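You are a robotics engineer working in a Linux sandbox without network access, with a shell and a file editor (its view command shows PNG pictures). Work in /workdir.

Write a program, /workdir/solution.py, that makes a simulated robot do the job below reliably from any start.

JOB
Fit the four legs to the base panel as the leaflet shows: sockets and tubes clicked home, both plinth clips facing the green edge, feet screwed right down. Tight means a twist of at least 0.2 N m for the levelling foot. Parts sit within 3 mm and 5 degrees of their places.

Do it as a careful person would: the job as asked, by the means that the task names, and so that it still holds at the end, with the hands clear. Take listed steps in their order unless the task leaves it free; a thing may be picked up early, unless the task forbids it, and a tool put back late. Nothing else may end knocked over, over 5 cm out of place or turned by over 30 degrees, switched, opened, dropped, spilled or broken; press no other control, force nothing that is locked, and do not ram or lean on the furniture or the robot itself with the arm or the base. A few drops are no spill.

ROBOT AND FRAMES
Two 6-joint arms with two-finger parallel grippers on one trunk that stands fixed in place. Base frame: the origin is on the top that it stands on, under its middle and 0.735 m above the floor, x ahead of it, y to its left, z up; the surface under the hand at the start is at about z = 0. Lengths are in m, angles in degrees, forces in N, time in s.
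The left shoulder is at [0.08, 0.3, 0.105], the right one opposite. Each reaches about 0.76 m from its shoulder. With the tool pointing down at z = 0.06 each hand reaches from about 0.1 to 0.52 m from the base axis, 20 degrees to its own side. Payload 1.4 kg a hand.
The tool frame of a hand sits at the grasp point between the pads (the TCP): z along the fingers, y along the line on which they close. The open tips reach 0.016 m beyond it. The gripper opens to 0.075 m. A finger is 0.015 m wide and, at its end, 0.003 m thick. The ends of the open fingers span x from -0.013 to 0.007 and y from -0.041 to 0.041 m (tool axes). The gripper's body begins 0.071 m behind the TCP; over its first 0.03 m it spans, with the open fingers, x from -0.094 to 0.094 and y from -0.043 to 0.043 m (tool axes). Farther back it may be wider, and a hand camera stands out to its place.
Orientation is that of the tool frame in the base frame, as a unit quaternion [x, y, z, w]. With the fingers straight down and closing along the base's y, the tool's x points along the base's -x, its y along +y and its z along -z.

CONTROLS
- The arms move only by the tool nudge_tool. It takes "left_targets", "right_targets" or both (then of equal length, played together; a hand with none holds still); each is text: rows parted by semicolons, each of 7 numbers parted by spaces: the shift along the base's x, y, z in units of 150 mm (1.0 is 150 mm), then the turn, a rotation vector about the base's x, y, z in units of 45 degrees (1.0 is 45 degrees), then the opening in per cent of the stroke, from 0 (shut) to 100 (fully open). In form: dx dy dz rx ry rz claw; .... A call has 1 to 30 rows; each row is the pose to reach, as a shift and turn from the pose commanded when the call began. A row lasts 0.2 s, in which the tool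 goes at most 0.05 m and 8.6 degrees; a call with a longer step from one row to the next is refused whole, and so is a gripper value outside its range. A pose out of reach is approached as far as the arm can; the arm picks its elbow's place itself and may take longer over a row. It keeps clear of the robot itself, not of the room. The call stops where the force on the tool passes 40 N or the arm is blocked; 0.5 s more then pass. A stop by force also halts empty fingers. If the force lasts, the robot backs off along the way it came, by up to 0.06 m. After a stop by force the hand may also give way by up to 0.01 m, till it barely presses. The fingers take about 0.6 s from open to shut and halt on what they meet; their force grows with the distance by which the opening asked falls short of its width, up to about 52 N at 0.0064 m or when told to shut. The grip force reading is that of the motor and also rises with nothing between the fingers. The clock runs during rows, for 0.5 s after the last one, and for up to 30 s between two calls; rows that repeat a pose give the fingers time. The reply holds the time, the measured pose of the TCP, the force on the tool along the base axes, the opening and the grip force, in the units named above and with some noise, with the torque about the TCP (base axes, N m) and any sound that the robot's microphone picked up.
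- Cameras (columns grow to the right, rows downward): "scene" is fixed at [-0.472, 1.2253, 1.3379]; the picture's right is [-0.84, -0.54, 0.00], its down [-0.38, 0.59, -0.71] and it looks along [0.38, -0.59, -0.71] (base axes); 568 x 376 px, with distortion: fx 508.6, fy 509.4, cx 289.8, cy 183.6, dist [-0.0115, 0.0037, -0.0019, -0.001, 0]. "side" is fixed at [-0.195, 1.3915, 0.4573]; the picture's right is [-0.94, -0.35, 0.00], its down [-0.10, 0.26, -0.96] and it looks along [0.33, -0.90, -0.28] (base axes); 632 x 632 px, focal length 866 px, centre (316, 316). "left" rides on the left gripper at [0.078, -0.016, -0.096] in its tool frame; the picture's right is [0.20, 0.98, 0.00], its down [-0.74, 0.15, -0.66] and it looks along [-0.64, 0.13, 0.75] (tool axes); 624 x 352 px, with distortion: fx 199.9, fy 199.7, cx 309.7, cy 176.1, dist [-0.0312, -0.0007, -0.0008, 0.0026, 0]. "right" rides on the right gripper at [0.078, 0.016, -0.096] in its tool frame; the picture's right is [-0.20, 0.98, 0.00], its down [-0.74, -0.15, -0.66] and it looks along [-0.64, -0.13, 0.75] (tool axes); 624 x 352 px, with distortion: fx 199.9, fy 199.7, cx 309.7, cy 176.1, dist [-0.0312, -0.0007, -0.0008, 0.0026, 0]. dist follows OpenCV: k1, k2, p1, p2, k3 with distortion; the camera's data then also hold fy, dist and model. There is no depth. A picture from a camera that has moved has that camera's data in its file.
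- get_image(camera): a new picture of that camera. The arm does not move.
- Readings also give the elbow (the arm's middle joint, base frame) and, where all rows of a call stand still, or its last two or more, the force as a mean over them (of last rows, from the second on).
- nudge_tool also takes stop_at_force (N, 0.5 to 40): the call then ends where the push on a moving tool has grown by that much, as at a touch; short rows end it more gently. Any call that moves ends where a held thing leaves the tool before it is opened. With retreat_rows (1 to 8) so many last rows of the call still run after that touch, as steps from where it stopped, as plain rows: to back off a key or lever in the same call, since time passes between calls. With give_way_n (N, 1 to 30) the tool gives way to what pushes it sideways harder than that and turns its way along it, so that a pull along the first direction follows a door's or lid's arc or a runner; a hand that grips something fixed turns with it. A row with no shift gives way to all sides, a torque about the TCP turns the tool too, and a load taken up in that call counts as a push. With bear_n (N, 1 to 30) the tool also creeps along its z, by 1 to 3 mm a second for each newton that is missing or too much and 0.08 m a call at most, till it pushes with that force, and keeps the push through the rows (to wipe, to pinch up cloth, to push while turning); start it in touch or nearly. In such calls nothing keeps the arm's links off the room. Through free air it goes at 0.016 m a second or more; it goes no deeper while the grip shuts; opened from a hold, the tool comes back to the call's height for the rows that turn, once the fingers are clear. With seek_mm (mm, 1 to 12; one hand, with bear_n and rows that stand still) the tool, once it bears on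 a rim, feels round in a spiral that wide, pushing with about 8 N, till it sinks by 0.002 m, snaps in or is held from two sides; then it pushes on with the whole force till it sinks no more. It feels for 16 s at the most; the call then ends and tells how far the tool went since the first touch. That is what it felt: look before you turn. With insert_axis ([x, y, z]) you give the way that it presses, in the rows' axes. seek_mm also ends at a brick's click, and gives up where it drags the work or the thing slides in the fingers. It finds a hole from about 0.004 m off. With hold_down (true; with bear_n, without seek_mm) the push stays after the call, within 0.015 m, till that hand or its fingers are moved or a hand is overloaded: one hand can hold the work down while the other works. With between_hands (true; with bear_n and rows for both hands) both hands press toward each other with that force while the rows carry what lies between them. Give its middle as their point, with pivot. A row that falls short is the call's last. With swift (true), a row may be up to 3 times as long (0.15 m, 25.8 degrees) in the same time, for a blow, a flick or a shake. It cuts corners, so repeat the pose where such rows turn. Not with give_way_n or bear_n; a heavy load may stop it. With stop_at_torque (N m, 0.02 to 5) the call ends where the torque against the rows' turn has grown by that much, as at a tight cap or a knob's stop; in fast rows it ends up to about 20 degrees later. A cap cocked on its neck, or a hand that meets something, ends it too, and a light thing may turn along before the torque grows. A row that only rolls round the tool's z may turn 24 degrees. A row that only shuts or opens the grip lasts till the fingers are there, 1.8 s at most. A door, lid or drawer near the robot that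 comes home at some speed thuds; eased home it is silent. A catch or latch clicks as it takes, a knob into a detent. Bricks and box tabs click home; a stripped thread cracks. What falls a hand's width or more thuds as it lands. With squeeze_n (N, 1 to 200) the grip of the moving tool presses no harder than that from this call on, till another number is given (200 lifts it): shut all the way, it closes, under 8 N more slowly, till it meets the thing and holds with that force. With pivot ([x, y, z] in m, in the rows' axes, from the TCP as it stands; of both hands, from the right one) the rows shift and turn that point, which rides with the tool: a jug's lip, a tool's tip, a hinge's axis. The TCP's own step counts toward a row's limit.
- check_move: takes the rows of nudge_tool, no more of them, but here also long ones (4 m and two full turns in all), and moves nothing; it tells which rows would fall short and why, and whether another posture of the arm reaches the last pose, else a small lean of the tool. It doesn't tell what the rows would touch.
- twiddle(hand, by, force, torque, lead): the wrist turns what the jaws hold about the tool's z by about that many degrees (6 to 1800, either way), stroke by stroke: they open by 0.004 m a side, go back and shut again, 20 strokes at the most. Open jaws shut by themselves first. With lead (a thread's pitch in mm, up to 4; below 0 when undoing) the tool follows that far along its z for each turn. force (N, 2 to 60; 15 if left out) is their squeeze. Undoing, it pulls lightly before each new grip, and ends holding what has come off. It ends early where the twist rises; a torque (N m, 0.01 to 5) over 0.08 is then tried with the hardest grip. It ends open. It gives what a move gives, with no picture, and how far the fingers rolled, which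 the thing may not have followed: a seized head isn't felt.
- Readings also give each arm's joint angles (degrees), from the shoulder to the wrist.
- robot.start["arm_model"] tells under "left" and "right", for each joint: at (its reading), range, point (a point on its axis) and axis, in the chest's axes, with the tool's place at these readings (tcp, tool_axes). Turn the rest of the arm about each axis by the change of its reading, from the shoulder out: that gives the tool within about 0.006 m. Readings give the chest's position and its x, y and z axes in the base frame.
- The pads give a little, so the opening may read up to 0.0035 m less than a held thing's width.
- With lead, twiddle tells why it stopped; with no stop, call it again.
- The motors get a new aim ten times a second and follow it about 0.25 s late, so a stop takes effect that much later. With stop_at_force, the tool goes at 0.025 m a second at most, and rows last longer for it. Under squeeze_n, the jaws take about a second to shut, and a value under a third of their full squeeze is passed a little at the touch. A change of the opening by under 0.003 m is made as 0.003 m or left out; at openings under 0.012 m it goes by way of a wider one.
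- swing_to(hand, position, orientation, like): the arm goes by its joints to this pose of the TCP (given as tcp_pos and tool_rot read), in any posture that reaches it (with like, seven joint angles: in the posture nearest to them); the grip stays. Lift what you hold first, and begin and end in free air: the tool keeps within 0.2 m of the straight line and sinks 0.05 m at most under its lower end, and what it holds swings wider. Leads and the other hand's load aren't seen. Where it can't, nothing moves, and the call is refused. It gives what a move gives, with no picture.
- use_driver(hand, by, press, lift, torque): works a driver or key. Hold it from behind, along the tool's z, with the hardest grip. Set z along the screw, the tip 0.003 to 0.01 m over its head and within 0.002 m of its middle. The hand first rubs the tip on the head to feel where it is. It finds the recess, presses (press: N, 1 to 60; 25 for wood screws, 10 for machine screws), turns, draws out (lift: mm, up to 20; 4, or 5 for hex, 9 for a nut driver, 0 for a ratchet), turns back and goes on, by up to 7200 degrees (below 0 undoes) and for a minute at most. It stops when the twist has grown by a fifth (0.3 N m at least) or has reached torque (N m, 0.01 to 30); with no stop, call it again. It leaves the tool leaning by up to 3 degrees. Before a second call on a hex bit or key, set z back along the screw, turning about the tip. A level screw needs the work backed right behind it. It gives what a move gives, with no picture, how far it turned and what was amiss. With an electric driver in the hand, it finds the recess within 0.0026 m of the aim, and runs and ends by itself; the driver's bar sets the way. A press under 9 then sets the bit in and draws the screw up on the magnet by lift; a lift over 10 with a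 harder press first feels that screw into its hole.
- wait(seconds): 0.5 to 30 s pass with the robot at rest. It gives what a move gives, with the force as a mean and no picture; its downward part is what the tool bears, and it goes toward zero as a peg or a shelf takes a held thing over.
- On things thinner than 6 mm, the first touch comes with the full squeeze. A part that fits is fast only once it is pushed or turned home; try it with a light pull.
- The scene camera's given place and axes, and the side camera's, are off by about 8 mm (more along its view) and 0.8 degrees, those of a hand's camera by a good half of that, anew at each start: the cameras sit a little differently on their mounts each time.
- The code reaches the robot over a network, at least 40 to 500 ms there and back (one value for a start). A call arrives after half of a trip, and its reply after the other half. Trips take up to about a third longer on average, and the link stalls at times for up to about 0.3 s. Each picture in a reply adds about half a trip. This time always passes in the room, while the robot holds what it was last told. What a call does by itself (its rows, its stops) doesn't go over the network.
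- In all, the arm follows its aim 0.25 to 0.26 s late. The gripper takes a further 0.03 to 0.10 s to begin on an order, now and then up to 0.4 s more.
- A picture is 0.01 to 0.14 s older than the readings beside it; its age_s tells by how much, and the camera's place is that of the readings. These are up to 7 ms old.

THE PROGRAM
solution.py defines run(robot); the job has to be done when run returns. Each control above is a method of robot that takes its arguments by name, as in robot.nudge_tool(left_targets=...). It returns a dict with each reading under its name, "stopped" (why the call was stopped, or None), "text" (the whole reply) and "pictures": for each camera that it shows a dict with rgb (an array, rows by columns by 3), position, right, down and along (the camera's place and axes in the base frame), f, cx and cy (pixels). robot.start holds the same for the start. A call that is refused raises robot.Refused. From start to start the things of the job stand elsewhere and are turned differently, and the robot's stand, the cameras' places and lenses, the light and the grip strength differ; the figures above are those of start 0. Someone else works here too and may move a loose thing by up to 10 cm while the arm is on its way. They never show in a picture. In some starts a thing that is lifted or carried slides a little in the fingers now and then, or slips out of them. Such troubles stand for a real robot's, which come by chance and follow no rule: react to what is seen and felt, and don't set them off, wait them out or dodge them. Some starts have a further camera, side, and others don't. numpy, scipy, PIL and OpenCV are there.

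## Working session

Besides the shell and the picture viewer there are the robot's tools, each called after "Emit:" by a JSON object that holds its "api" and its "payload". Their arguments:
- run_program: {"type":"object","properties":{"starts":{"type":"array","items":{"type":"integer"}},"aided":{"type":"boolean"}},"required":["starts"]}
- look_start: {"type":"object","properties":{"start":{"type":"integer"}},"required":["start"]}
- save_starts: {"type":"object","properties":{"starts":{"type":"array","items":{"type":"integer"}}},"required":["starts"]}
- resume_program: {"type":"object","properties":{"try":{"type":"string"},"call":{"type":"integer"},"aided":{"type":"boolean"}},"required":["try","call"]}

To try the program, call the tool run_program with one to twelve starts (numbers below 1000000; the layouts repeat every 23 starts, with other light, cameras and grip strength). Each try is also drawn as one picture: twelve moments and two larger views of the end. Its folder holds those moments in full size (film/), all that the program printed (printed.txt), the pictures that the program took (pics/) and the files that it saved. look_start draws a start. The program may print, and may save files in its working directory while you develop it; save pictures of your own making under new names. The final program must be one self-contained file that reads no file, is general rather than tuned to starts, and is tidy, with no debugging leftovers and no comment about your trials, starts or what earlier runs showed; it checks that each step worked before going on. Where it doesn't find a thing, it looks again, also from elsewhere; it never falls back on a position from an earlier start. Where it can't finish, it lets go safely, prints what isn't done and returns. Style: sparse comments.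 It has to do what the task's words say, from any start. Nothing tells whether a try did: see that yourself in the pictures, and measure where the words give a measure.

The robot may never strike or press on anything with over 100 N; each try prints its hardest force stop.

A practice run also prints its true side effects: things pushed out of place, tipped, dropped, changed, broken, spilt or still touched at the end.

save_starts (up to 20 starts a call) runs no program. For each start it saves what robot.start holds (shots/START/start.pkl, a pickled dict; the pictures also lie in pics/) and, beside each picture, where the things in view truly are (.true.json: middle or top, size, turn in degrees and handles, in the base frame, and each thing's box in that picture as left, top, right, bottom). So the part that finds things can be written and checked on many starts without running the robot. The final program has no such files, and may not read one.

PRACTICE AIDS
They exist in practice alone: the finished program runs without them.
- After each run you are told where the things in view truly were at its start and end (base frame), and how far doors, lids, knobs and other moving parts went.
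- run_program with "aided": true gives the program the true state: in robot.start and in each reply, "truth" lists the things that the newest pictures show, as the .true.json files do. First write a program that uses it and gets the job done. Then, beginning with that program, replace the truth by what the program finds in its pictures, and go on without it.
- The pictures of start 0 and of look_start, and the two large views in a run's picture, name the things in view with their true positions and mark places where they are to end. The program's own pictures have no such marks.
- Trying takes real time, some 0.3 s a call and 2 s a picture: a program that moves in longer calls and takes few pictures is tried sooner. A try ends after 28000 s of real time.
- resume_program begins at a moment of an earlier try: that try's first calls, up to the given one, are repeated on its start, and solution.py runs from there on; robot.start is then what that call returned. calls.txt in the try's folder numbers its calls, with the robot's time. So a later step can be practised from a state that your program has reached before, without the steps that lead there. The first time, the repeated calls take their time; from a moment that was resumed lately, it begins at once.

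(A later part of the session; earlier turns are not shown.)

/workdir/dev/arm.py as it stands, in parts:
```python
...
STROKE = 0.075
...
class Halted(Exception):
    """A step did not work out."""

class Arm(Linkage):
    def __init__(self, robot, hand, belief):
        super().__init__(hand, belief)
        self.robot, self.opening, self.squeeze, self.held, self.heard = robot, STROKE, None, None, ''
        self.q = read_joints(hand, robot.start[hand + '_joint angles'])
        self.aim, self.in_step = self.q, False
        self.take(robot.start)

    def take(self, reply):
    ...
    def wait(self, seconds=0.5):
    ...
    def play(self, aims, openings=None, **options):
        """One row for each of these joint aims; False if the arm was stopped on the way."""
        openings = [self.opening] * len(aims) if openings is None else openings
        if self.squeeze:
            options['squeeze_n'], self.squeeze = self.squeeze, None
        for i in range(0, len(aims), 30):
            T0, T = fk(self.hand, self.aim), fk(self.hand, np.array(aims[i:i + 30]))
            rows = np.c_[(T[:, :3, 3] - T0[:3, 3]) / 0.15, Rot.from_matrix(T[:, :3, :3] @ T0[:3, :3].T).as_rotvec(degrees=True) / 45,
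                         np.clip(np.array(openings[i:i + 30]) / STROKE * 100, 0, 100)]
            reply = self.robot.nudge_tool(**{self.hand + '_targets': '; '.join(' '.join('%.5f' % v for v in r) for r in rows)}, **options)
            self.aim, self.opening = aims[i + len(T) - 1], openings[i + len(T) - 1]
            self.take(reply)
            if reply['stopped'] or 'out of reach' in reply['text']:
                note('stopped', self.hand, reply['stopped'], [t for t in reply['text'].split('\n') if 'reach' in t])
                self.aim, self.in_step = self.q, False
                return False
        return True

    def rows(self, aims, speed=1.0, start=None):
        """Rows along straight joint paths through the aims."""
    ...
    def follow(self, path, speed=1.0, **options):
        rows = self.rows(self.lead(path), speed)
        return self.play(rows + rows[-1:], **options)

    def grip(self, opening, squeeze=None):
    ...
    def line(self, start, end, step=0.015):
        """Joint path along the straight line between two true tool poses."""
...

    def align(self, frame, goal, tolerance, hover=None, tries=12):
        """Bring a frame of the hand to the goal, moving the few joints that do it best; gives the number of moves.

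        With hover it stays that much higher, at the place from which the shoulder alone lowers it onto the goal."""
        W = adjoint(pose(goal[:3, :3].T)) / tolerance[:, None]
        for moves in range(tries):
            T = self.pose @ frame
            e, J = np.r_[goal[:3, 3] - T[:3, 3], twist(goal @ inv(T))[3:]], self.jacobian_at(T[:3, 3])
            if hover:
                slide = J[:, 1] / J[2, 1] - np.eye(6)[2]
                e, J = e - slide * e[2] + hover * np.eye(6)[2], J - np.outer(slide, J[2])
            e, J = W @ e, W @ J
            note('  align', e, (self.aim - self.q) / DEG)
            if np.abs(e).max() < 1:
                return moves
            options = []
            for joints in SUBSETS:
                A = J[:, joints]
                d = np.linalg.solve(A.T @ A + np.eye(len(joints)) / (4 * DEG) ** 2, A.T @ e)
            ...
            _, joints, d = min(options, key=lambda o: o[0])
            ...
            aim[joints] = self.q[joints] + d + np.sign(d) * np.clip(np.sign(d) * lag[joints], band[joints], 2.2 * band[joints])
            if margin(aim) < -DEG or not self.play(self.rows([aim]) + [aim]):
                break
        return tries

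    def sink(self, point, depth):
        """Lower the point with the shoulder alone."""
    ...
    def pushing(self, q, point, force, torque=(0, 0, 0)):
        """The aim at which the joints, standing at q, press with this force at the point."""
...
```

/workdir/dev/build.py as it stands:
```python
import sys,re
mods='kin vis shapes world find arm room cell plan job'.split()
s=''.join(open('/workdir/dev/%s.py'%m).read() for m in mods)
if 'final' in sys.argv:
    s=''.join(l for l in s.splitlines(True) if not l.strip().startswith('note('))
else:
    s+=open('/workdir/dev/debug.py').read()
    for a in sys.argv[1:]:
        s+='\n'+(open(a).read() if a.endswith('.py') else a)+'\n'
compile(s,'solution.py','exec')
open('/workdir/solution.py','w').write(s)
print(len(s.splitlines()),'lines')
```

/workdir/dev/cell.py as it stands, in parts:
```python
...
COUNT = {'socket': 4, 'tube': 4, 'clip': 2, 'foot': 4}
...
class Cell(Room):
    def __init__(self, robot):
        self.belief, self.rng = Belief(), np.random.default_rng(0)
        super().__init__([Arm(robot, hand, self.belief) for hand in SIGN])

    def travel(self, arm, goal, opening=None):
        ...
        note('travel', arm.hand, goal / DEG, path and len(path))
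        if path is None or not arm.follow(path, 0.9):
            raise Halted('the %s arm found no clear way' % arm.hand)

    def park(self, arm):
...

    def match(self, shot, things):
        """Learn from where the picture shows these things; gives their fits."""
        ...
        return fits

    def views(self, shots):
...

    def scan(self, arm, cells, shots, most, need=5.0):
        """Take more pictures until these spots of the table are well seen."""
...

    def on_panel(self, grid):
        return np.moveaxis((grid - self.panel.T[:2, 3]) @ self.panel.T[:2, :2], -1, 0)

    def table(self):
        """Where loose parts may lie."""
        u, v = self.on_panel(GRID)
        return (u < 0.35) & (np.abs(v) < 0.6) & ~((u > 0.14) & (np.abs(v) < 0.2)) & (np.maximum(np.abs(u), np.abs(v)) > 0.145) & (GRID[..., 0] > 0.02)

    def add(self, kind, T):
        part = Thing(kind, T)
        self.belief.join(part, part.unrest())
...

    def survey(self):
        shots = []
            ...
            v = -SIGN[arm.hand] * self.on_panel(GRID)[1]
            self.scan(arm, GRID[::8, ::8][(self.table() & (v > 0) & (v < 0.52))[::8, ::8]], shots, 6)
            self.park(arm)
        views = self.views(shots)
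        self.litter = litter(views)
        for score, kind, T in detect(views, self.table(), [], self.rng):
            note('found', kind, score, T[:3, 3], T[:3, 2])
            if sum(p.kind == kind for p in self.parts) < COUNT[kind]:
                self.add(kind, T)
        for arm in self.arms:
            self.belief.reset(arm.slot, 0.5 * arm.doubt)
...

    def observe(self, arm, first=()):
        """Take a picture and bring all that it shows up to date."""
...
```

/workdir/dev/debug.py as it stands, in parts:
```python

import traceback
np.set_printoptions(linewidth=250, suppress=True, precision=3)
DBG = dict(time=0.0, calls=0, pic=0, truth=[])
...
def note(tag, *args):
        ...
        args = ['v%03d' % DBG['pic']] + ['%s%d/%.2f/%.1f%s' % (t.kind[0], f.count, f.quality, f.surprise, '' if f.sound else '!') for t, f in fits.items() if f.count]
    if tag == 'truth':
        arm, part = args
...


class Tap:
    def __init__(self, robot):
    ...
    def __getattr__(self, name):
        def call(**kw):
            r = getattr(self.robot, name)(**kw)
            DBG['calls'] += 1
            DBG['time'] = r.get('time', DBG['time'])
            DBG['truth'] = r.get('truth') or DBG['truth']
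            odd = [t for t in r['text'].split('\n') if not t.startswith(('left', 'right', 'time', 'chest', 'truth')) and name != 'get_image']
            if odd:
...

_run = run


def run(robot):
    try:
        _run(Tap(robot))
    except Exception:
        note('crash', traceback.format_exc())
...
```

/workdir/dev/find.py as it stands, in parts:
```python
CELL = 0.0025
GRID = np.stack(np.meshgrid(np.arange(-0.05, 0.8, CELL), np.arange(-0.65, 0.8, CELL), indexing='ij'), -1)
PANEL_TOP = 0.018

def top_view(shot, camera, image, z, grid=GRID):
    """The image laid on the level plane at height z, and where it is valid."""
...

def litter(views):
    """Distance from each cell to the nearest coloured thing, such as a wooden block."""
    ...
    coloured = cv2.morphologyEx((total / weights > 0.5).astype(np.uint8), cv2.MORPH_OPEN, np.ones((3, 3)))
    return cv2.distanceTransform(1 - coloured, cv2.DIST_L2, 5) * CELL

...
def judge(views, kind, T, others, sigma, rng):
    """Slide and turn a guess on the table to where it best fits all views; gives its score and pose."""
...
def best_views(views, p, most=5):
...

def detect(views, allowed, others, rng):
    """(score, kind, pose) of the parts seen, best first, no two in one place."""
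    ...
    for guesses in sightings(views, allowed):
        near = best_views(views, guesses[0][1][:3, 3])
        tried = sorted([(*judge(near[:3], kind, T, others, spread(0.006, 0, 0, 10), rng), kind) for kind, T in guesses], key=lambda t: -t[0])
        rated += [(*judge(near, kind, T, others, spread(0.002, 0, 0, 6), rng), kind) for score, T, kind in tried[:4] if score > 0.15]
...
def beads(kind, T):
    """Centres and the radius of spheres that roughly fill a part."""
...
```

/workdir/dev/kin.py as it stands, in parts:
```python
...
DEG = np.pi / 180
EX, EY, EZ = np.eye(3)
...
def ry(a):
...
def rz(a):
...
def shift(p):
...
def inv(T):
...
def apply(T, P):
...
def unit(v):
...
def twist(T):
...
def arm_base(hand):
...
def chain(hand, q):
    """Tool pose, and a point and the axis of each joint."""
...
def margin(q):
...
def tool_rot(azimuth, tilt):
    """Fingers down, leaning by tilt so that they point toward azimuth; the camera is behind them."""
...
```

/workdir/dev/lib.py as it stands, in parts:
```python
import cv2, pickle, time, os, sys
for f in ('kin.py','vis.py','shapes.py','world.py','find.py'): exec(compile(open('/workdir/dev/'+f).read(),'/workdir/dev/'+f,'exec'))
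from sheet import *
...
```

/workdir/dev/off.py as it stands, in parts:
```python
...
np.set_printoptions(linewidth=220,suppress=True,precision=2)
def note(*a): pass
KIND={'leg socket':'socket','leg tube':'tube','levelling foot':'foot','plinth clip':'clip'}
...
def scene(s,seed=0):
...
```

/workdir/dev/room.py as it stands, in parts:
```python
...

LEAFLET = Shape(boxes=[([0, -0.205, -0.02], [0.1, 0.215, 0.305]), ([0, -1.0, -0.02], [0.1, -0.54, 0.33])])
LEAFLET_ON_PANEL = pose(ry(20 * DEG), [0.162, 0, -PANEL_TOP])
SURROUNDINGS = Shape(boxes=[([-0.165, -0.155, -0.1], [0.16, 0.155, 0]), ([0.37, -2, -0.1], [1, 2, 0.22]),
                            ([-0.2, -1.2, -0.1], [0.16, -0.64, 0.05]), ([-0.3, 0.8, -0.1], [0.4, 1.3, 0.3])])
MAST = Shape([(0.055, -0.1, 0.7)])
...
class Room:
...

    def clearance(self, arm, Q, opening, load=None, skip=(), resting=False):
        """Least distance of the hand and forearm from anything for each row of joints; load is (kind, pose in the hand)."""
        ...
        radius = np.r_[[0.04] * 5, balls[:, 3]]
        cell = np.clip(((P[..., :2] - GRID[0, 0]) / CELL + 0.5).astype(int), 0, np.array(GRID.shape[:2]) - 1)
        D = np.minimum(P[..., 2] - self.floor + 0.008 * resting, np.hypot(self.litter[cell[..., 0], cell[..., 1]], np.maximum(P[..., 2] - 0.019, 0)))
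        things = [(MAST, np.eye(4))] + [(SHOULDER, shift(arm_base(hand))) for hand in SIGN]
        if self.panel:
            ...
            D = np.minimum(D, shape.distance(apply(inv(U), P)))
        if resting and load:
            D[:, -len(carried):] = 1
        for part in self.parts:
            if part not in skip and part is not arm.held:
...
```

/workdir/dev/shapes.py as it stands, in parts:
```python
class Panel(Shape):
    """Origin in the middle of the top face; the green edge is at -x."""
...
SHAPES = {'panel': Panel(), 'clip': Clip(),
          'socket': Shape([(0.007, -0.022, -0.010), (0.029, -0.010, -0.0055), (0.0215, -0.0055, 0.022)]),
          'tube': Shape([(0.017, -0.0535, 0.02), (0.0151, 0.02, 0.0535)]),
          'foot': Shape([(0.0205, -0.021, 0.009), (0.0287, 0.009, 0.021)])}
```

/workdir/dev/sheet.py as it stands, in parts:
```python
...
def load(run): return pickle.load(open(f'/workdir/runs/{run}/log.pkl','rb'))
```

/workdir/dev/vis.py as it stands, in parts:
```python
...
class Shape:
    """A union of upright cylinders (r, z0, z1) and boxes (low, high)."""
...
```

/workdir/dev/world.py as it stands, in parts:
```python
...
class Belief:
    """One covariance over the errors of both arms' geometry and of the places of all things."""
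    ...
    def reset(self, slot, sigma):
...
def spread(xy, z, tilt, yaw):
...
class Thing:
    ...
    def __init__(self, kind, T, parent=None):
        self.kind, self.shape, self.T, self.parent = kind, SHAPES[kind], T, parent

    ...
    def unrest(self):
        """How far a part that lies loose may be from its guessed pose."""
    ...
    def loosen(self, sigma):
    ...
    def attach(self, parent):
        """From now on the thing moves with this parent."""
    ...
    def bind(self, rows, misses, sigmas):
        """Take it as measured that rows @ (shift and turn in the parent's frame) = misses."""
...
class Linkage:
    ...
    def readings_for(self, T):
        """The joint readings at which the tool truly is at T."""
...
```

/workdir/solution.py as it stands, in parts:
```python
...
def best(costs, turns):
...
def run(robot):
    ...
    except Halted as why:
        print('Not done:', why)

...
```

View /workdir/tmp/m.png

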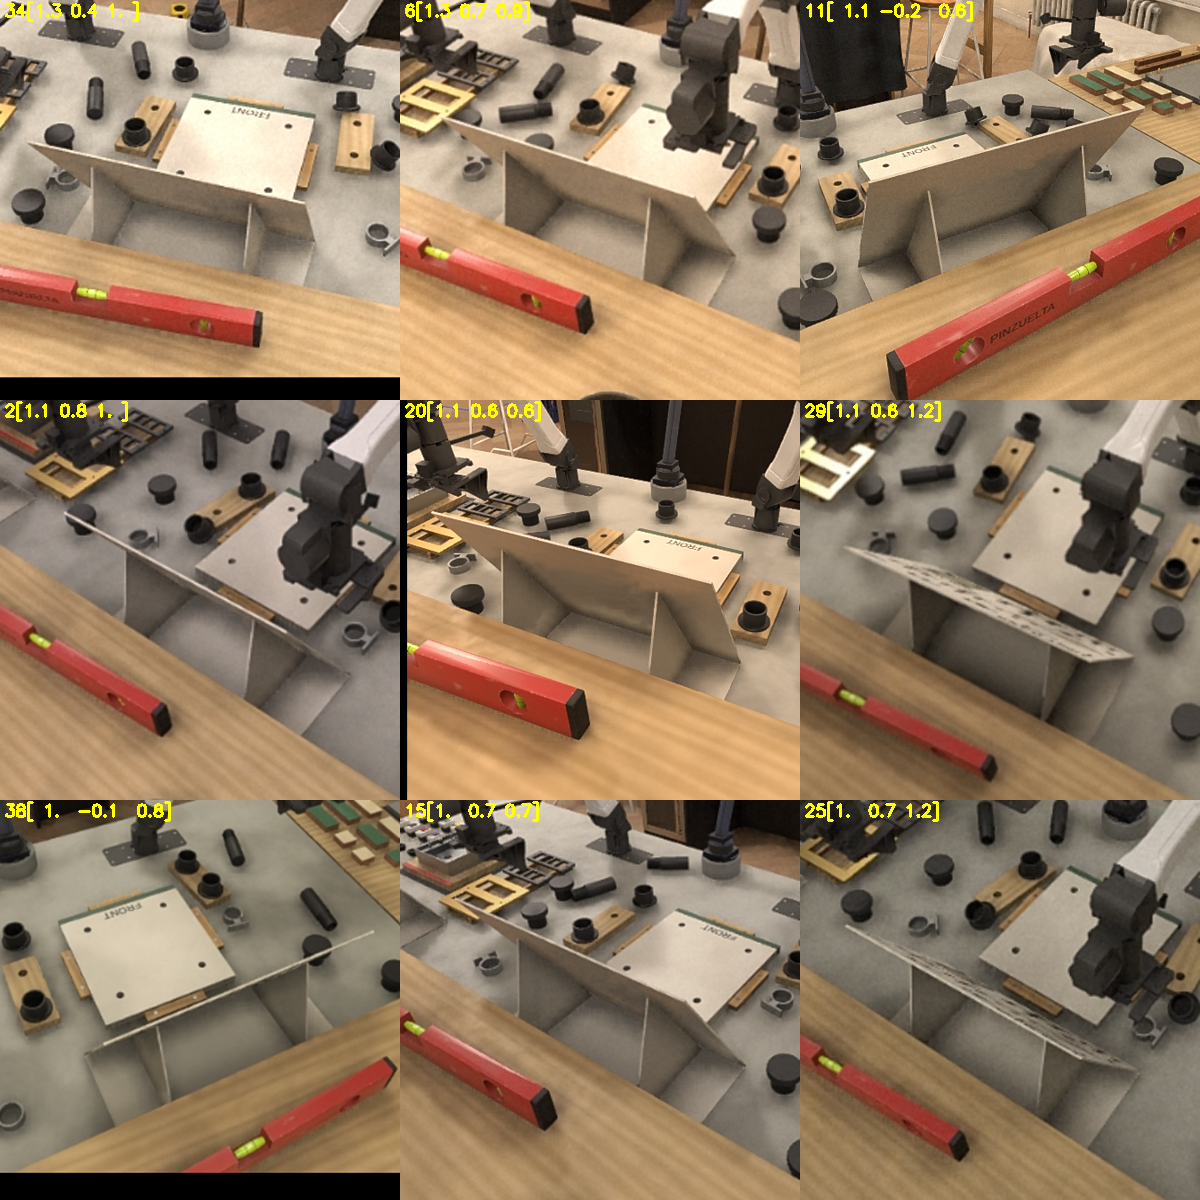

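```bash
cd /workdir/dev
cat > plan.py <<'E'


# Choosing grasps

class Grasp:
    """The tool's pose in a part's frame, and the part's width between the pads."""

    def __init__(self, width, height, tilt, turn=0, back=0.0, ahead=0.0, gape=0.02, cost=0.0):
        self.T = shift(ahead * EX) @ pose(rz(turn * DEG)) @ pose(tool_rot(0, tilt * DEG), [-back, 0, height])
        self.width, self.opening, self.cost, self.tilt = width, min(width + gape, STROKE), cost, tilt


GRASPS = {'socket': [Grasp(0.043, 0.015, t, cost=(t < 0 or t > 45) * 2.0) for t in (-60, -45, -30, -15, 0, 10, 20, 30, 45, 60)],
          'tube': [Grasp(0.030, 0.036, t) for t in (0, 15, 30, 45)] +
                  [Grasp(w, h, t, back=np.sign(t) * 0.005, gape=0.016, cost=c + extra) for w, h, extra in ((0.034, 0.002, 0), (0.030, 0.036, 2))
                   for t, c in ((60, 0), (70, 1), (90, 2), (-45, 0), (-55, 1), (-70, 2), (-90, 2), (-125, 2), (115, 2))],
          'clip': [Grasp(0.042, 0.012, t, turn + off, gape=0.016, cost=abs(off) / 10) for turn in (0, 180) for off in (0, -22, 22) for t in (-20, 0, 15, 30, 45)] +
                  [Grasp(0.056, 0.012, t, turn, ahead=0.007) for turn in (90, -90) for t in (-20, 0, 15, 30, 45)],
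          'foot': [Grasp(0.0574, 0.017, t, cost=(t < 0) * 2.0) for t in (-30, -15, 0, 10, 20, 30, 40, 50)]}
RESTS = {'socket': [pose(rz(a) @ ry(27.5 * DEG), 0.022 * EZ) for a in np.arange(0, 360, 90) * DEG],
         'tube': [shift(0.0535 * EZ)] + [pose(rz(a) @ ry(np.pi / 2), 0.017 * EZ) for a in np.arange(0, 360, 45) * DEG],
         'clip': [pose(rz(a), 0.009 * EZ) for a in np.arange(0, 360, 30) * DEG],
         'foot': [shift(0.021 * EZ)]}
TURNS = pose(rz(np.arange(0, 360, 10) * DEG))
NEVER, REGRASP = 1000.0, 12.0


def raised(T, by):
    return shift(by * EZ) @ T


def backed(T, by):
    """The tool pose drawn back, half upward and half along the fingers."""
    return shift(by * unit(EZ - T[..., :3, 2])) @ T


def stances(room, arm, kind, poses, hold, opening, skip, low=0.0, high=0.03, push=0.0):
    """The cost of having the tool at hold in the frame of a part, for each of its poses and each turn about its axis."""
    tool = np.array(poses)[:, None] @ TURNS[:1 if kind == 'clip' else None] @ hold
    cost = np.full(tool.shape[:2], NEVER)
    ok = (np.abs(tool[..., 2, 1]) < 0.55) & (tool[..., 2, 2] < -0.25)
    Q = arm.readings_for(np.array([raised(tool[ok], low), raised(tool[ok], high), backed(raised(tool[ok], low), 0.055)]))
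    spare = margin(Q).min(0)
    Q, spare, ok[ok] = Q[:, spare > 3 * DEG], spare[spare > 3 * DEG], spare > 3 * DEG
    if ok.any():
        gap = room.clearance(arm, Q.reshape(-1, 6), opening, skip=skip, resting=True).reshape(3, -1).min(0)
        T, at, axes = chain(arm.hand, Q[0])
        levers = np.cross(axes, T[:, None, :3, 3] - at)[:, 3:, 2]
        cost[ok] = np.where(gap < 0.002, NEVER, (np.maximum(0.016 - gap, 0) / 0.005) ** 2 + (np.maximum(14 * DEG - spare, 0) / (6 * DEG)) ** 2 +
                            ((levers / 0.06) ** 2).sum(1) * (0.05 + push) + 0.2 * Q[0, :, 5] ** 2 + (T[:, 2, 1] / 0.25) ** 2)
    return cost


def pick_costs(room, arm, part, grasp, poses=None, push=0.0):
    return grasp.cost + stances(room, arm, part.kind, [part.pose] if poses is None else poses, grasp.T, grasp.opening, [part, *part.below], push=push)


def seat_costs(room, arm, part, hold, opening, seat):
    return stances(room, arm, part.kind, [seat.pose], hold, opening, [part, *seat.below], seat.release, seat.entry + 0.025, seat.push)[0]


def resting_places(room, part):
    """Poses in which the part could be put down for a fresh grip: mid-panel, and on bare table before each arm."""
    cells = GRID[::8, ::8]
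    others = np.vstack([beads(p.kind, p.pose)[0][:, :2] for p in room.parts if p is not part] + [np.ones(2)])
    free = np.minimum(np.linalg.norm(cells[..., None, :] - others, axis=3).min(2) - 0.03, room.litter[::8, ::8] + 0.02)
    spots = [room.panel.T[:3, 3]] if np.linalg.norm(others - room.panel.T[:2, 3], axis=1).min() > 0.1 else []
    for arm in room.arms:
        reach = np.linalg.norm(cells - arm_base(arm.hand)[:2], axis=2)
        score = np.where(room.table(0.07)[::8, ::8], np.minimum(free, 0.1) - 0.2 * np.abs(reach - 0.33), 0)
        for _ in range(2):
            at = np.unravel_index(score.argmax(), score.shape)
            if free[at] > (0.065 if part.kind == 'tube' else 0.045) and score[at] > 0:
                spots.append(np.r_[cells[at], 0])
            score[np.linalg.norm(cells - cells[at], axis=2) < 0.12] = 0
    return np.array([shift(p) @ rest for p in spots for rest in RESTS[part.kind]]).reshape(-1, 4, 4)


def detours(room, part, ways, direct):
    """Resting places with the cost still to come from each, and that cost for each way of holding the part."""
    poses = resting_places(room, part)
    there = np.array([pick_costs(room, arm, part, grasp, poses).min(1) for arm, grasp in ways])
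    to_go, rest = direct, None
    for _ in range(3):
        rest = (there + to_go[:, None]).min(0, initial=NEVER) + REGRASP
        to_go = np.minimum(direct, (there + rest).min(1, initial=NEVER))
    return poses, rest, to_go
E
python3 - <<'E'
def sub(fn,a,b,cnt=1):
    s=open(fn).read(); assert a in s,(fn,a); open(fn,'w').write(s.replace(a,b,cnt))
sub('room.py','''LEAFLET = Shape(boxes=[([0, -0.205, -0.02], [0.1, 0.215, 0.305]), ([0, -1.0, -0.02], [0.1, -0.54, 0.33])])''',
'''LEAFLET = Shape(boxes=[([0, -0.205, -0.02], [0.025, 0.215, 0.305]), ([0, -0.14, -0.02], [0.1, 0.15, 0.26]), ([0, -1.0, -0.02], [0.1, -0.54, 0.33])])''')
sub('room.py','''SURROUNDINGS = Shape(boxes=[([-0.165, -0.155, -0.1], [0.16, 0.155, 0]), ([0.37, -2, -0.1], [1, 2, 0.22]),
                            ([-0.2,''','''SURROUNDINGS = Shape(boxes=[([0.37, -2, -0.1], [1, 2, 0.22]), ([-0.2,''')
sub('room.py','''        D = np.minimum(P[..., 2] - self.floor + 0.008 * resting, np.hypot(self.litter[cell[..., 0], cell[..., 1]], np.maximum(P[..., 2] - 0.019, 0)))
''','''        scale = np.where(radius == 0, 4.0 if resting else 1.0, 1.0)
        D = np.minimum(scale * (P[..., 2] - self.floor), np.hypot(self.litter[cell[..., 0], cell[..., 1]], scale * np.maximum(P[..., 2] - PANEL_TOP, 0)))
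''')
sub('room.py','''        if resting and load:
            D[:, -len(carried):] = 1
''','')
sub('room.py','''    def clearance(self''','''    def on_panel(self, grid):
        return np.moveaxis((grid - self.panel.T[:2, 3]) @ self.panel.T[:2, :2], -1, 0)

    def table(self, inset=0.0):
        """The cells round the panel where loose parts may lie."""
        u, v = self.on_panel(GRID)
        inside = (u < 0.35 - inset) & (np.abs(v) < 0.6 - 2 * inset) & (GRID[..., 0] > 0.02 + 2 * inset)
        return inside & ~((u > 0.14 - inset) & (np.abs(v) < 0.2 + inset)) & (np.maximum(np.abs(u), np.abs(v)) > 0.145 + inset)

    def clearance(self''')
s=open('cell.py').read()
a=s.index('    def on_panel(');b=s.index('    def add(')
s=s[:a]+s[b:]
s=s.replace('''        self.litter = litter(views)
        for score, kind, T in detect(views, self.table(), [], self.rng):
            note('found', kind, score, T[:3, 3], T[:3, 2])
            if sum(p.kind == kind for p in self.parts) < COUNT[kind]:
                self.add(kind, T)
''','''        self.litter = litter(views, self.over_panel())
        self.take_stock(views, self.table())
''')
s=s.replace('''    def survey(self):''','''    def drop(self, part):
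        """Forget a part that is not where it was thought to be."""
        self.last_seen[part.kind] = part.pose[:2, 3]
        self.parts.remove(part)
        self.belief.members.remove(part)

    def missing(self, kind):
        return COUNT[kind] - sum(p.kind == kind for p in self.parts)

    def over_panel(self):
        return np.abs(self.on_panel(GRID)).max(0) < 0.14

    def take_stock(self, views, area):
        """Check the loose parts in this area against the views, and add those that are new."""
        for part in [p for p in self.parts if p.parent is None and area[cell_of(p.T[:2, 3])]]:
            score = judge(best_views(views, part.T[:3, 3]), part.kind, part.T, [p for p in self.parts if p is not part], spread(0.002, 0, 0, 3), self.rng)[0]
            if 0 != score < 0.45:
                note('gone', part.kind, part.T[:3, 3], score)
                self.drop(part)
        for part in self.parts:
            area = area & (np.linalg.norm(GRID[:, :, None] - beads(part.kind, part.pose)[0][:, :2], axis=3).min(2) > 0.028)
        new = []
        for score, kind, T in detect(views, area, PANEL_TOP * self.over_panel(), self.parts, self.rng):
            note('found', kind, score, T[:3, 3], T[:3, 2])
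            if self.missing(kind) and all(clearance(kind, T, p.kind, p.pose) > -0.012 for p in self.parts):
                new.append(self.add(kind, T))
        return new

    def search(self, kind):
        """Look for a missing part, first near where one was last seen, then all over the table."""
        centre = self.last_seen.get(kind)
        for radius in (0.14, 0.3, 1.0) if centre is not None else (1.0, 1.0):
            distance = np.linalg.norm(GRID - (self.panel.T[:2, 3] if centre is None else centre), axis=2)
            area, shots = (self.table() | self.over_panel()) & (distance < radius), []
            nearest = np.linalg.norm(GRID - arm_base('left')[:2], axis=2) < np.linalg.norm(GRID - arm_base('right')[:2], axis=2) + 0.05
            for arm, share in zip(self.arms, (area & nearest, area & ~nearest)):
                if share.sum() > 0.2 * area.sum():
                    self.clear_for(arm)
                    self.scan(arm, GRID[::8, ::8][share[::8, ::8]], shots, 3 + int(4 * radius), 14.0)
            new = self.take_stock(self.views(shots), area)
            for shot in shots:
                self.match(shot, new)
            if not self.missing(kind):
                return

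    def survey(self):''')
s=s.replace('''    def match(self''','''    def clear_for(self, arm):
        self.park(next(a for a in self.arms if a is not arm))

    def match(self''')
s=s.replace("self.belief, self.rng = Belief(), np.random.default_rng(0)","self.belief, self.rng, self.last_seen = Belief(), np.random.default_rng(0), {}")
s=s.replace('''        if path is None or not arm.follow(path, 0.9):
            raise Halted('the %s arm found no clear way' % arm.hand)
''','''        if path is None:
            raise Halted('the %s arm found no clear way' % arm.hand)
        arm.follow(path, 0.9)
''')
s=s.replace("shots, 6)","shots, 6, 9.0)").replace("most, need=5.0)","most, need)")
open('cell.py','w').write(s)
sub('find.py','def litter(views):','def litter(views, known):')
sub('find.py','cv2.distanceTransform(1 - coloured,','cv2.distanceTransform((1 - coloured) * ~known,')
sub('find.py','''def top_view(''','''def cell_of(xy):
    return tuple(np.moveaxis(np.clip(((xy - GRID[0, 0]) / CELL + 0.5).astype(int), 0, np.array(GRID.shape[:2]) - 1), -1, 0))


def top_view(''')
sub('room.py','''        cell = np.clip(((P[..., :2] - GRID[0, 0]) / CELL + 0.5).astype(int), 0, np.array(GRID.shape[:2]) - 1)
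''','')
sub('room.py','self.litter[cell[..., 0], cell[..., 1]]','self.litter[cell_of(P[..., :2])]')
sub('find.py','def detect(views, allowed, others, rng):','def detect(views, allowed, ground, others, rng):')
sub('find.py','''        near = best_views(views, guesses[0][1][:3, 3])
''','''        guesses = [(kind, shift(ground[cell_of(T[:2, 3])] * EZ) @ T) for kind, T in guesses]
        near = best_views(views, guesses[0][1][:3, 3])
''')
sub('world.py',"self.kind, self.shape, self.T, self.parent = kind, SHAPES[kind], T, parent","self.kind, self.shape, self.T, self.parent, self.below = kind, SHAPES[kind], T, parent, []")
sub('arm.py','''        """One row for each of these joint aims; False if the arm was stopped on the way."""''','''        """One row for each of these joint aims."""''')
sub('arm.py','''                note('stopped', self.hand, reply['stopped'], [t for t in reply['text'].split('\\n') if 'reach' in t])
                self.aim, self.in_step = self.q, False
                return False
        return True
''','''                self.aim, self.in_step = self.q, False
                raise Stopped('the %s arm: %s' % (self.hand, reply['stopped'] or 'out of reach'))
''')
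sub('arm.py','''class Arm(''','''class Stopped(Halted):
    """The robot cut a move short."""


class Arm(''')
sub('arm.py','''            if margin(aim) < -DEG or not self.play(self.rows([aim]) + [aim]):
                break
''','''            if margin(aim) < -DEG:
                break
            self.play(self.rows([aim]) + [aim])
''')
s=open('arm.py').read().replace('return self.play(','self.play(');s=s.replace('''    def align(''','''    def slide(self, goal, speed=0.4):
        self.follow(self.line(self.pose, goal), speed)

    def align(''');open('arm.py','w').write(s)
E
cat > job.py <<'E'


# The job

HALF = {'socket': 0.022, 'tube': 0.0535, 'clip': 0.009, 'foot': 0.021}


class Seat:
    """Where one part of one leg belongs; the part first meets the leg when it is higher by entry."""
    LEVEL = {'socket': 0.010, 'tube': 0.058, 'clip': 0.041, 'foot': 0.105}
    ENTRY = {'socket': 0.012, 'tube': 0.0275, 'clip': 0.0795, 'foot': 0.0275}

    def __init__(self, panel, kind, hole):
        self.panel, self.kind, self.hole, self.below, self.part, self.done = panel, kind, hole, [], None, False
        self.T = pose(rz(np.pi), Panel.holes[hole] + self.LEVEL[kind] * EZ)
        self.entry = self.ENTRY[kind]
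        self.release = {'clip': 0.01, 'foot': self.entry - 0.005}.get(kind, 0.0)
        self.push = {'socket': 1.0, 'tube': 0.2}.get(kind, 0.0)

    @property
    def pose(self):
        return self.panel.T @ self.T

    def miss(self, part):
        """The part's lower end sideways, its height above its place, and its lean."""
        T = inv(self.pose) @ part.pose
        return np.r_[apply(T, -HALF[self.kind] * EZ)[:2], T[2, 3], T[:2, 2]]


MM = np.array([1e3, 1e3, 1e3, 57.3, 57.3, 57.3])


class Job(Cell):
    def choose(self, seats):
        """The part, arm and grasp for the first seat, such that all of these seats are served best."""
        kind = seats[0].kind
        loose = [p for p in self.parts if p.kind == kind and p.parent is None]
        ways = [(arm, grasp) for arm in self.arms for grasp in GRASPS[kind]]
        picks = np.array([[pick_costs(self, arm, part, grasp).min() for arm, grasp in ways] for part in loose])
        places = np.array([[seat_costs(self, arm, loose[0], grasp.T, grasp.opening, seat).min() for arm, grasp in ways] for seat in seats])
        costs = np.minimum((places[:, None] + picks).min(2), 2 * REGRASP)
        costs[0] += NEVER * (picks.min(1) >= NEVER)
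        j = linear_sum_assignment(costs)[1][0]
        note('choose', costs)
        part, total, self.rests = loose[j], picks[j] + places[0], None
        if total.min() > REGRASP:
            *self.rests, to_go = detours(self, part, ways, places[0])
            total = picks[j] + to_go
        if total.min() >= NEVER:
            raise Halted('no %s can be reached' % kind)
        return part, *ways[total.argmin()]

    def reach(self, arm, part, grasp, turn):
        """Bring the open fingers round the part."""
        def tool():
            return part.pose @ turn @ grasp.T

        note('reach', arm.hand, part.kind, part.pose[:3, 3], 'tilt', grasp.tilt)
        self.clear_for(arm)
        self.travel(arm, arm.readings_for(backed(tool(), 0.055)), grasp.opening)
        tolerance = np.r_[0.0015, 0.002, 0.0012, [3 * DEG] * 3]
        if part.parent is None:
            part.loosen(part.unrest())
        if not self.observe(arm, [part])[part].sound and part.parent is None:
            self.drop(part)
            raise Halted('the %s has moved' % part.kind)
        arm.low = True
        arm.slide(backed(tool(), 0.003))
        arm.align(np.eye(4), tool(), tolerance)
        self.observe(arm, [part])
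        arm.align(np.eye(4), tool(), 1.3 * tolerance)

    def clasp(self, arm, part, grasp, turn):
        arm.grip(0.0, 200)
        arm.wait()
        note('gripped', arm.width, twist(inv(part.pose @ turn @ grasp.T) @ arm.pose) * MM)
        if abs(arm.width + 0.002 - grasp.width) > 0.004:
            self.drop(part)
            raise Halted('the fingers missed the %s' % part.kind)
        part.T = part.T @ turn
        part.attach(arm)
        arm.held, arm.grasp, arm.held_width = part, grasp, arm.width
        part.loosen(np.r_[0.0007, 0.006, 0.0007, 5 * DEG, 2 * DEG, 5 * DEG])
        axis = part.T[:3, 2]
        part.bind(np.array([np.r_[EY, 0, 0, 0], np.r_[0, 0, 0, np.cross(axis, EY)]]),
                  np.array([inv(grasp.T)[1, 3] - part.T[1, 3], -axis[1]]), [0.0002, 0.4 * DEG])

    def fetch(self, seats):
        kind = seats[0].kind
        if self.missing(kind):
            self.search(kind)
        if not any(p.kind == kind and p.parent is None for p in self.parts):
            raise Halted('no %s was found' % kind)
        part, arm, grasp = self.choose(seats)
        turn = TURNS[pick_costs(self, arm, part, grasp).argmin()]
        self.reach(arm, part, grasp, turn)
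        self.clasp(arm, part, grasp, turn)
        arm.slide(raised(arm.pose, 0.03))
        arm.low = False
        self.check_hold(arm)

    def check_hold(self, arm):
        """See how the part sits in the fingers; it may have slid."""
        part = arm.held
        part.loosen(np.r_[0.0003, 0, 0.0003, 0, 0.5 * DEG, 0])
        fit = self.observe(arm, [part])[part]
        if not fit.sound:
            part.loosen(np.r_[0.004, 0, 0.004, 0, 10 * DEG, 0])
            fit = self.observe(arm, [part])[part]
        note('in hand', arm.width, twist(part.T @ arm.grasp.T) * MM, fit.sound)

    def let_go(self, arm, parent):
        part, arm.held = arm.held, None
        part.attach(parent)
        part.loosen(spread(0.001, 0.001, 1, 1))
        arm.grip(arm.grasp.opening)
        arm.slide(backed(arm.pose, 0.055))
        arm.low = False
        return part

    def put_down(self, arm):
        """Lay the held part where it can be taken up again in a better way."""
        part = arm.held
        poses, rest = self.rests or (resting_places(self, part), 0)
        costs = stances(self, arm, part.kind, poses, inv(part.T), arm.grasp.opening, [part]) + np.reshape(rest, (-1, 1))
        i, k = np.unravel_index(costs.argmin(), costs.shape)
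        note('put down', costs.min(), poses[i][:3, 3], poses[i][:3, 2])
        if costs.min() >= NEVER:
            raise Halted('there is no room to put the %s down' % part.kind)
        goal = poses[i] @ TURNS[k]
        self.travel(arm, arm.readings_for(raised(goal, 0.03) @ inv(part.T)))
        self.check_hold(arm)
        arm.low = True
        arm.slide(raised(goal, 0.008) @ inv(part.T))
        arm.align(part.T, goal, np.r_[0.005, 0.005, 0.003, 2 * DEG, 2 * DEG, 6 * DEG], hover=0.006)
        arm.sink(part.pose[:3, 3], part.pose[2, 3] - goal[2, 3] + 0.001)
        self.let_go(arm, None)
        part.T = pose(goal[:3, :3], np.r_[part.T[:2, 3], goal[2, 3]])
        self.belief.reset(part.slot, part.unrest())
        self.observe(arm, [part])

    def deliver(self, arm, seat):
        part = arm.held
        costs = seat_costs(self, arm, part, inv(part.T), arm.grasp.opening, seat)
        note('deliver', seat.hole, costs.min())
        if costs.min() > (3 * REGRASP if self.rests is None else self.rests[1].min()):
            return self.put_down(arm)
        turn, tip = TURNS[costs.argmin()], shift(-HALF[part.kind] * EZ)
        self.travel(arm, arm.readings_for(raised(seat.pose @ turn, seat.entry + 0.025) @ inv(part.T)))
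        self.check_hold(arm)
        arm.low = True
        arm.slide(raised(seat.pose @ turn, seat.entry + 0.009) @ inv(part.T), 0.3)
        tolerance = np.r_[0.0006, 0.0006, 0.003, 1.5 * DEG, 1.5 * DEG, (2 if part.kind == 'clip' else 10) * DEG]
        for _ in range(4):
            self.check_hold(arm)
            if arm.align(part.T @ tip, raised(seat.pose @ turn, seat.entry) @ tip, tolerance, hover=0.006) == 0:
                break
        note('hover', seat.miss(part) * MM[:5])
        arm.sink(part.pose[:3, 3], seat.miss(part)[2] - seat.entry + 0.003)
        note('sunk', seat.miss(part) * MM[:5], arm.force)
        q = arm.readings_for(seat.pose @ turn @ inv(part.T))
        for force in (0, 4, 8, 12, 17, 22, 28, 35):
            arm.heard = ''
            aim = arm.pushing(q, seat.pose[:3, 3], -force * EZ)
            arm.play(arm.rows([aim], 0.12) + [aim] * 2)
            note('push', force, seat.miss(part) * MM[:5], arm.force, arm.width)
            if 'click' in arm.heard or (force == 12 and seat.miss(part)[2] > seat.entry - 0.002):
                break
        arm.play(arm.rows([q], 0.15) + [q] * 2)
        note('eased', seat.miss(part) * MM[:5], arm.force)
        self.check_hold(arm)
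        note('seen', seat.miss(part) * MM[:5], arm.force)
        seat.part, part.below, seat.done = part, seat.below, True
        self.let_go(arm, self.panel)
        self.observe(arm, [part])
        note('left', seat.miss(part) * MM[:5])
        note('truth', arm, part)

    def recover(self):
        """Get the hands into free air after a step that went wrong."""
        for arm in self.arms:
            arm.wait()
            if arm.held and arm.width < arm.held_width - 0.012:
                self.drop(arm.held)
                arm.held = None
            if arm.low:
                arm.low = False
                if arm.held:
                    arm.slide(raised(arm.pose, 0.03))
                else:
                    arm.grip(max(arm.opening, min(arm.width + 0.012, STROKE)))
                    arm.slide(backed(arm.pose, 0.055))

    def serve(self, seats):
        seat, trouble = seats[0], None
        seat.below = [s.part for s in self.seats if s.hole == seat.hole and s.done]
        for _ in range(14):
            holder = next((arm for arm in self.arms if arm.held), None)
            try:
                if trouble:
                    trouble = None
                    self.recover()
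                elif holder:
                    self.deliver(holder, seat)
                else:
                    self.fetch(seats)
            except Halted as why:
                note('TROUBLE', why)
                trouble = why
            if seat.done:
                return
        raise Halted('gave up: %s' % trouble)

    def work(self):
        if self.panel is None:
            self.survey()
            self.seats = [Seat(self.panel, kind, hole) for kind in STAGES for hole in ((0, 1) if kind == 'clip' else (2, 3, 0, 1))]
        for seat in self.seats:
            if not seat.done:
                note('checkpoint', self)
                self.serve([s for s in self.seats if s.kind == seat.kind and not s.done])


STAGES = ['socket', 'tube']


def run(robot):
    try:
        Job(robot).work()
    except Halted as why:
        print('Not done:', why)
E
python3 - <<'E'
def sub(fn,a,b,cnt=1):
    s=open(fn).read(); assert a in s,(fn,a); open(fn,'w').write(s.replace(a,b,cnt))
sub('arm.py',"self.aim, self.in_step = self.q, False\n        self.take(robot.start)","self.aim, self.in_step, self.low = self.q, False, False\n        self.take(robot.start)")
sub('debug.py',"    if tag == 'truth':","""    if tag == 'checkpoint':
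        with open('state%04d.pkl' % DBG['calls'], 'wb') as f:
            f.write(freeze(args[0]))
        args = []
    if tag == 'truth':""")
sub('debug.py','''class Tap:''','''def freeze(job):
    import io, pickle, zlib
    named = {id(v): k for k, v in globals().items() if isinstance(v, type) and v.__module__ == Job.__module__}
    named.update({id(v): 'SHAPES[%r]' % k for k, v in SHAPES.items()})

    class P(pickle.Pickler):
        def persistent_id(self, o):
            return 'ROBOT' if o is job.arms[0].robot else named.get(id(o))

        def reducer_override(self, o):
            if isinstance(o, Shot):
                return object.__new__, (Shot,), {k: v for k, v in vars(o).items() if k not in ('rgb', 'gray', 'slopes')}
            return (object.__new__, (type(o),), vars(o)) if id(type(o)) in named else NotImplemented
    out = io.BytesIO()
    P(out).dump((job, dict(DBG)))
    return zlib.compress(out.getvalue())


def thaw(blob, robot):
    import io, pickle, zlib

    class U(pickle.Unpickler):
        def persistent_load(self, name):
            return robot if name == 'ROBOT' else eval(name)
    job, dbg = U(io.BytesIO(zlib.decompress(blob))).load()
    DBG.update(dbg)
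    return job


class Tap:''')
sub('debug.py',"            DBG['calls'] += 1\n","""            DBG['calls'] += 1
            with open('replies.pkl', 'ab') as f:
                pickle.dump((DBG['calls'], name, kw, {k: ({c: {a: b for a, b in p.items() if a != 'rgb'} for c, p in v.items()} if k == 'pictures' else v) for k, v in r.items() if k != 'truth' or name == 'get_image'}), f)
""")
sub('debug.py','import traceback','import pickle, traceback')
sub('debug.py','''    try:
        _run(Tap(robot))''','''    try:
        if 'STATE' in globals():
            import base64
            tap = Tap(robot)
            job = thaw(base64.b64decode(STATE), tap)
            globals()['Job'] = lambda robot: job
            _run(tap)
        else:
            _run(Tap(robot))''')
sub('debug.py',"if isinstance(v, type) and v.__module__ == Job.__module__}","if isinstance(v, type) and v.__module__ == Cell.__module__}\n    named[id(type(job))] = 'JOB'")
sub('debug.py',"_run = run\n","_run, JOB = run, Job\n")
sub('build.py',"        s+='\\n'+(open(a)","        if a.endswith('.pkl'):\n            import base64;s+='\\nSTATE=%r\\n'%base64.b64encode(open(a,'rb').read());continue\n        s+='\\n'+(open(a)")
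E
cat > t13.py <<'E'
from off import *
exec(open('debug.py').read().split('def note')[0]); exec('def freeze'+open('debug.py').read().split('def freeze')[1])
kind=sys.argv[1]
for s in range(23):
    job=scene(s,int(sys.argv[2]) if len(sys.argv)>2 else 0);out=''
    job.litter=cv2.distanceTransform((np.abs(job.on_panel(GRID)).max(0)>.155).astype(np.uint8),cv2.DIST_L2,5)*CELL
    order=list(COUNT)
    job.parts=[p for p in job.parts if order.index(p.kind)>=order.index(kind)]
    holes=[0,1] if kind=='clip' else [2,3,0,1]
    seats=[Seat(job.panel,kind,h) for h in holes]
    for k in order[:order.index(kind)]:
        for h in ([0,1] if k=='clip' else range(4)):
            p=job.add(k,Seat(job.panel,k,h).pose);p.attach(job.panel)
            if h in holes: seats[holes.index(h)].below.append(p)
    t0=time.time()
    while seats and any(p.kind==kind and p.parent is None for p in job.parts):
        try: p,a,g=job.choose(seats)
        except Halted as e: out+=' XXXX %s'%[p.T[:2,3] for p in job.parts if p.kind==kind and p.parent is None];break
        c=pick_costs(job,a,p,g).min();d=seat_costs(job,a,p,g.T,g.opening,seats[0]).min()
        out+=' | %s%d %.0f+%s'%(a.hand[0],g.tilt,c,'%.0f'%d if job.rests is None or d<job.rests[1].min() else 'R%.0f'%job.rests[1].min())
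        p.T=seats.pop(0).T;p.parent=job.panel
    print(s,out,'%.0fs'%(time.time()-t0))
b=freeze(job);print(len(b));thaw(b,R)
E
export OMP_NUM_THREADS=1 OPENBLAS_NUM_THREADS=1; (python3 t13.py socket > /tmp/a; python3 t13.py clip > /tmp/c) & python3 t13.py tube > /tmp/b; python3 t13.py foot > /tmp/d; wait; paste /tmp/a /tmp/b; paste /tmp/c /tmp/d
```

```text
0  | l10 0+0 | l-45 6+7 | r10 0+0 | l10 0+0 6s	0  | r-55 6+2 | l60 1+1 | r-45 0+2 | l15 0+0 3s
1  | l45 0+3 | l10 0+0 | r10 0+0 | l-15 3+3 4s	1  | r70 1+1 | l60 1+1 | r-45 0+2 | l-45 0+2 3s
2  | l30 0+1 | l10 0+0 | r30 0+1 | l10 0+0 4s	2  | r70 1+1 | l-45 0+2 | l-55 4+2 | l-45 0+2 3s
3  | r20 1+0 | l10 0+0 | l10 0+0 | l10 0+0 4s	3  | r60 1+1 | l90 2+R13 | r60 1+1 | l-70 2+4 6s
4  | l45 1+3 | l10 0+0 | r30 0+1 | l10 0+0 4s	4  | r60 1+1 | l-45 0+2 | l-45 0+2 | l-45 0+2 3s
5  | l10 0+0 | l10 0+0 | r10 0+0 | l10 0+0 4s	5  | r-55 1+2 | l70 2+1 | r60 1+1 | l70 2+1 3s
6  | l10 0+0 | l10 0+0 | l0 5+1 | l10 0+0 4s	6  | l-45 0+2 | l70 4+1 | r70 2+1 | l60 1+1 3s
7  | r20 0+0 | l10 0+0 | r10 0+0 | l10 0+0 4s	7  | r-55 2+2 | l-45 0+2 | r70 2+1 | l15 0+0 3s
8  | l10 0+0 | l10 0+0 | r10 0+0 XXXX [array([0.125, 0.391])] 7s	8  | l115 2+R13 | l60 1+1 | r-45 0+2 | l30 0+0 7s
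9  | l30 1+1 | l10 0+0 | r10 0+0 | l10 0+0 4s	9  | l90 2+R13 | l70 2+1 | r60 1+1 | r115 2+R12 9s
10  | l10 0+0 | l20 0+0 | r10 1+0 XXXX [array([0.136, 0.39 ])] 6s	10  | r-45 1+2 | l-55 1+2 | r-45 0+2 | l70 2+1 3s
11  | l30 0+1 | l10 0+0 | r10 0+0 | l-30 3+5 4s	11  | l115 2+R13 | l90 2+R12 | r-45 0+2 | l-45 1+2 8s
12  | l10 0+0 | l10 0+0 | r10 0+0 | l10 0+0 4s	12  | l-90 3+R13 | l-45 0+2 | l70 2+1 | l-45 0+2 6s
13  | r20 0+0 | l10 0+0 | r10 0+0 | l0 0+1 4s	13  | r90 3+R13 | l70 10+1 | r-45 0+2 | l70 3+2 5s
14  | r10 0+0 | l20 0+0 | r10 0+0 | l10 0+0 4s	14  | r-45 0+2 | l-45 0+2 | r-45 0+2 | l-45 0+2 3s
15  | l10 0+0 | l10 0+0 | r10 0+0 | l10 0+0 4s	15  | l115 2+R13 | r-125 3+R12 | r-45 0+2 | l60 1+1 9s
16  | l20 0+0 | l10 0+0 | l0 2+1 | l10 0+0 4s	16  | r60 2+1 | l-45 0+2 | l-45 1+2 | l-55 7+2 3s
17  | r20 0+0 | l10 0+0 | r10 0+0 | l0 0+1 4s	17  | r70 2+1 | l-45 0+2 | r-45 0+2 | l-55 1+2 3s
18  | r20 0+0 | l10 1+0 | l10 0+0 3s	18  | r90 2+R13 | l-45 0+2 | r-45 0+2 | l-45 0+2 6s
19  | l10 0+0 | l10 0+0 | r10 0+0 | l10 0+0 4s	19  | r60 1+1 | l115 4+R12 | l15 0+0 | l30 0+0 6s
20  | l10 0+0 | l10 0+0 | r10 0+0 | l0 0+1 4s	20  | r70 2+1 | l90 2+R12 | l60 1+1 | l-45 0+2 6s
21  | l10 0+0 | l10 0+0 | r10 0+0 | l10 0+0 4s	21  | r70 2+1 | l60 1+1 | r60 1+1 | l90 2+R12 6s
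22  | r30 1+1 | l10 0+0 | r0 1+1 XXXX [array([0.144, 0.332])] 6s	22  | r-45 0+2 | l70 3+1 | r-55 6+2 | l-45 0+2 3s
2501728	2502184
0  | r45 0+0 | l15 3+0 0s	0  | l30 0+0 | l30 0+0 | r30 0+0 | l30 0+0 2s
1  | r45 1+0 | l15 1+0 0s	1  | r40 0+0 | l30 0+0 | r30 0+0 XXXX [array([0.619, 0.436])] 2s
2  | r30 2+0 | l30 0+0 0s	2  | r30 0+0 | l30 0+0 | r30 0+0 | l30 0+0 2s
3  | r30 0+0 | l30 0+0 0s	3  | r30 0+0 | l50 0+0 | r30 0+0 | l30 0+0 1s
4  | r30 5+0 XXXX [array([0.601, 0.433])] 2s	4  | l30 0+0 | l30 0+0 | r30 0+0 | l40 0+0 1s
5  | r45 0+R12 | l15 3+0 2s	5  | l30 0+0 | l30 0+0 | r30 0+0 | l30 0+0 2s
6  | l45 0+0 | r15 0+R12 2s	6  | l30 0+0 | l30 0+0 | r30 0+0 | l40 0+0 1s
7  | r30 0+0 | l15 0+0 0s	7  | r30 0+0 | l30 0+0 | l-30 5+2 | r40 0+0 2s
8  | r30 0+0 | l15 1+0 0s	8  | l30 0+0 | l30 0+0 | r30 0+0 | l30 0+0 2s
9  | r30 0+0 | l-20 4+1 0s	9  | r30 0+0 | l30 0+0 | r30 0+0 | l30 0+0 2s
10  | r15 0+R12 | l15 0+0 2s	10  | r40 0+0 | l30 0+0 | r30 0+0 | l30 0+0 2s
11  | r15 0+R12 | l30 0+0 2s	11  | l30 0+0 | l40 0+0 | r30 0+0 | l40 0+0 1s
12  | r30 0+R12 | l45 3+0 2s	12  | l30 0+0 | l30 0+0 | r30 0+0 | l50 0+0 1s
13  | l30 0+0 | r30 2+0 0s	13  | r30 0+0 | l30 0+0 | l-30 5+2 | r40 0+0 2s
14  | l45 0+1 XXXX [array([ 0.606, -0.29 ])] 2s	14  | r40 0+0 | l30 0+0 | r30 0+0 | l30 0+0 2s
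15  | r30 0+R12 | l15 3+0 2s	15  | l30 0+0 | l40 0+0 | r30 0+0 | l50 0+0 1s
16  | r45 1+0 | l15 0+0 0s	16  | r40 0+0 | l30 0+0 | r30 0+0 | l40 0+0 1s
17  | r30 0+0 | l15 0+1 0s	17  | l40 0+0 | l30 0+0 | r30 0+0 | l30 0+0 2s
18  | r30 0+0 | l15 1+0 0s	18  | r30 0+0 | l30 0+0 | r30 0+0 | l50 3+0 1s
19  | r30 0+0 | l15 0+0 0s	19  | l30 0+0 | l30 0+0 | r30 0+0 | l40 0+0 2s
20  | l30 0+0 | r15 0+R12 2s	20  | r50 0+0 | l30 0+0 | r30 0+0 | l30 0+0 2s
21  | r45 1+R12 | l15 0+0 2s	21  | l30 0+0 | l-30 4+2 | r30 0+0 | l30 0+0 2s
22  | l30 0+0 | r30 0+R12 2s	22  | r30 0+0 | l30 0+0 | r30 0+0 | l30 0+0 2s
2504848	2504450
```

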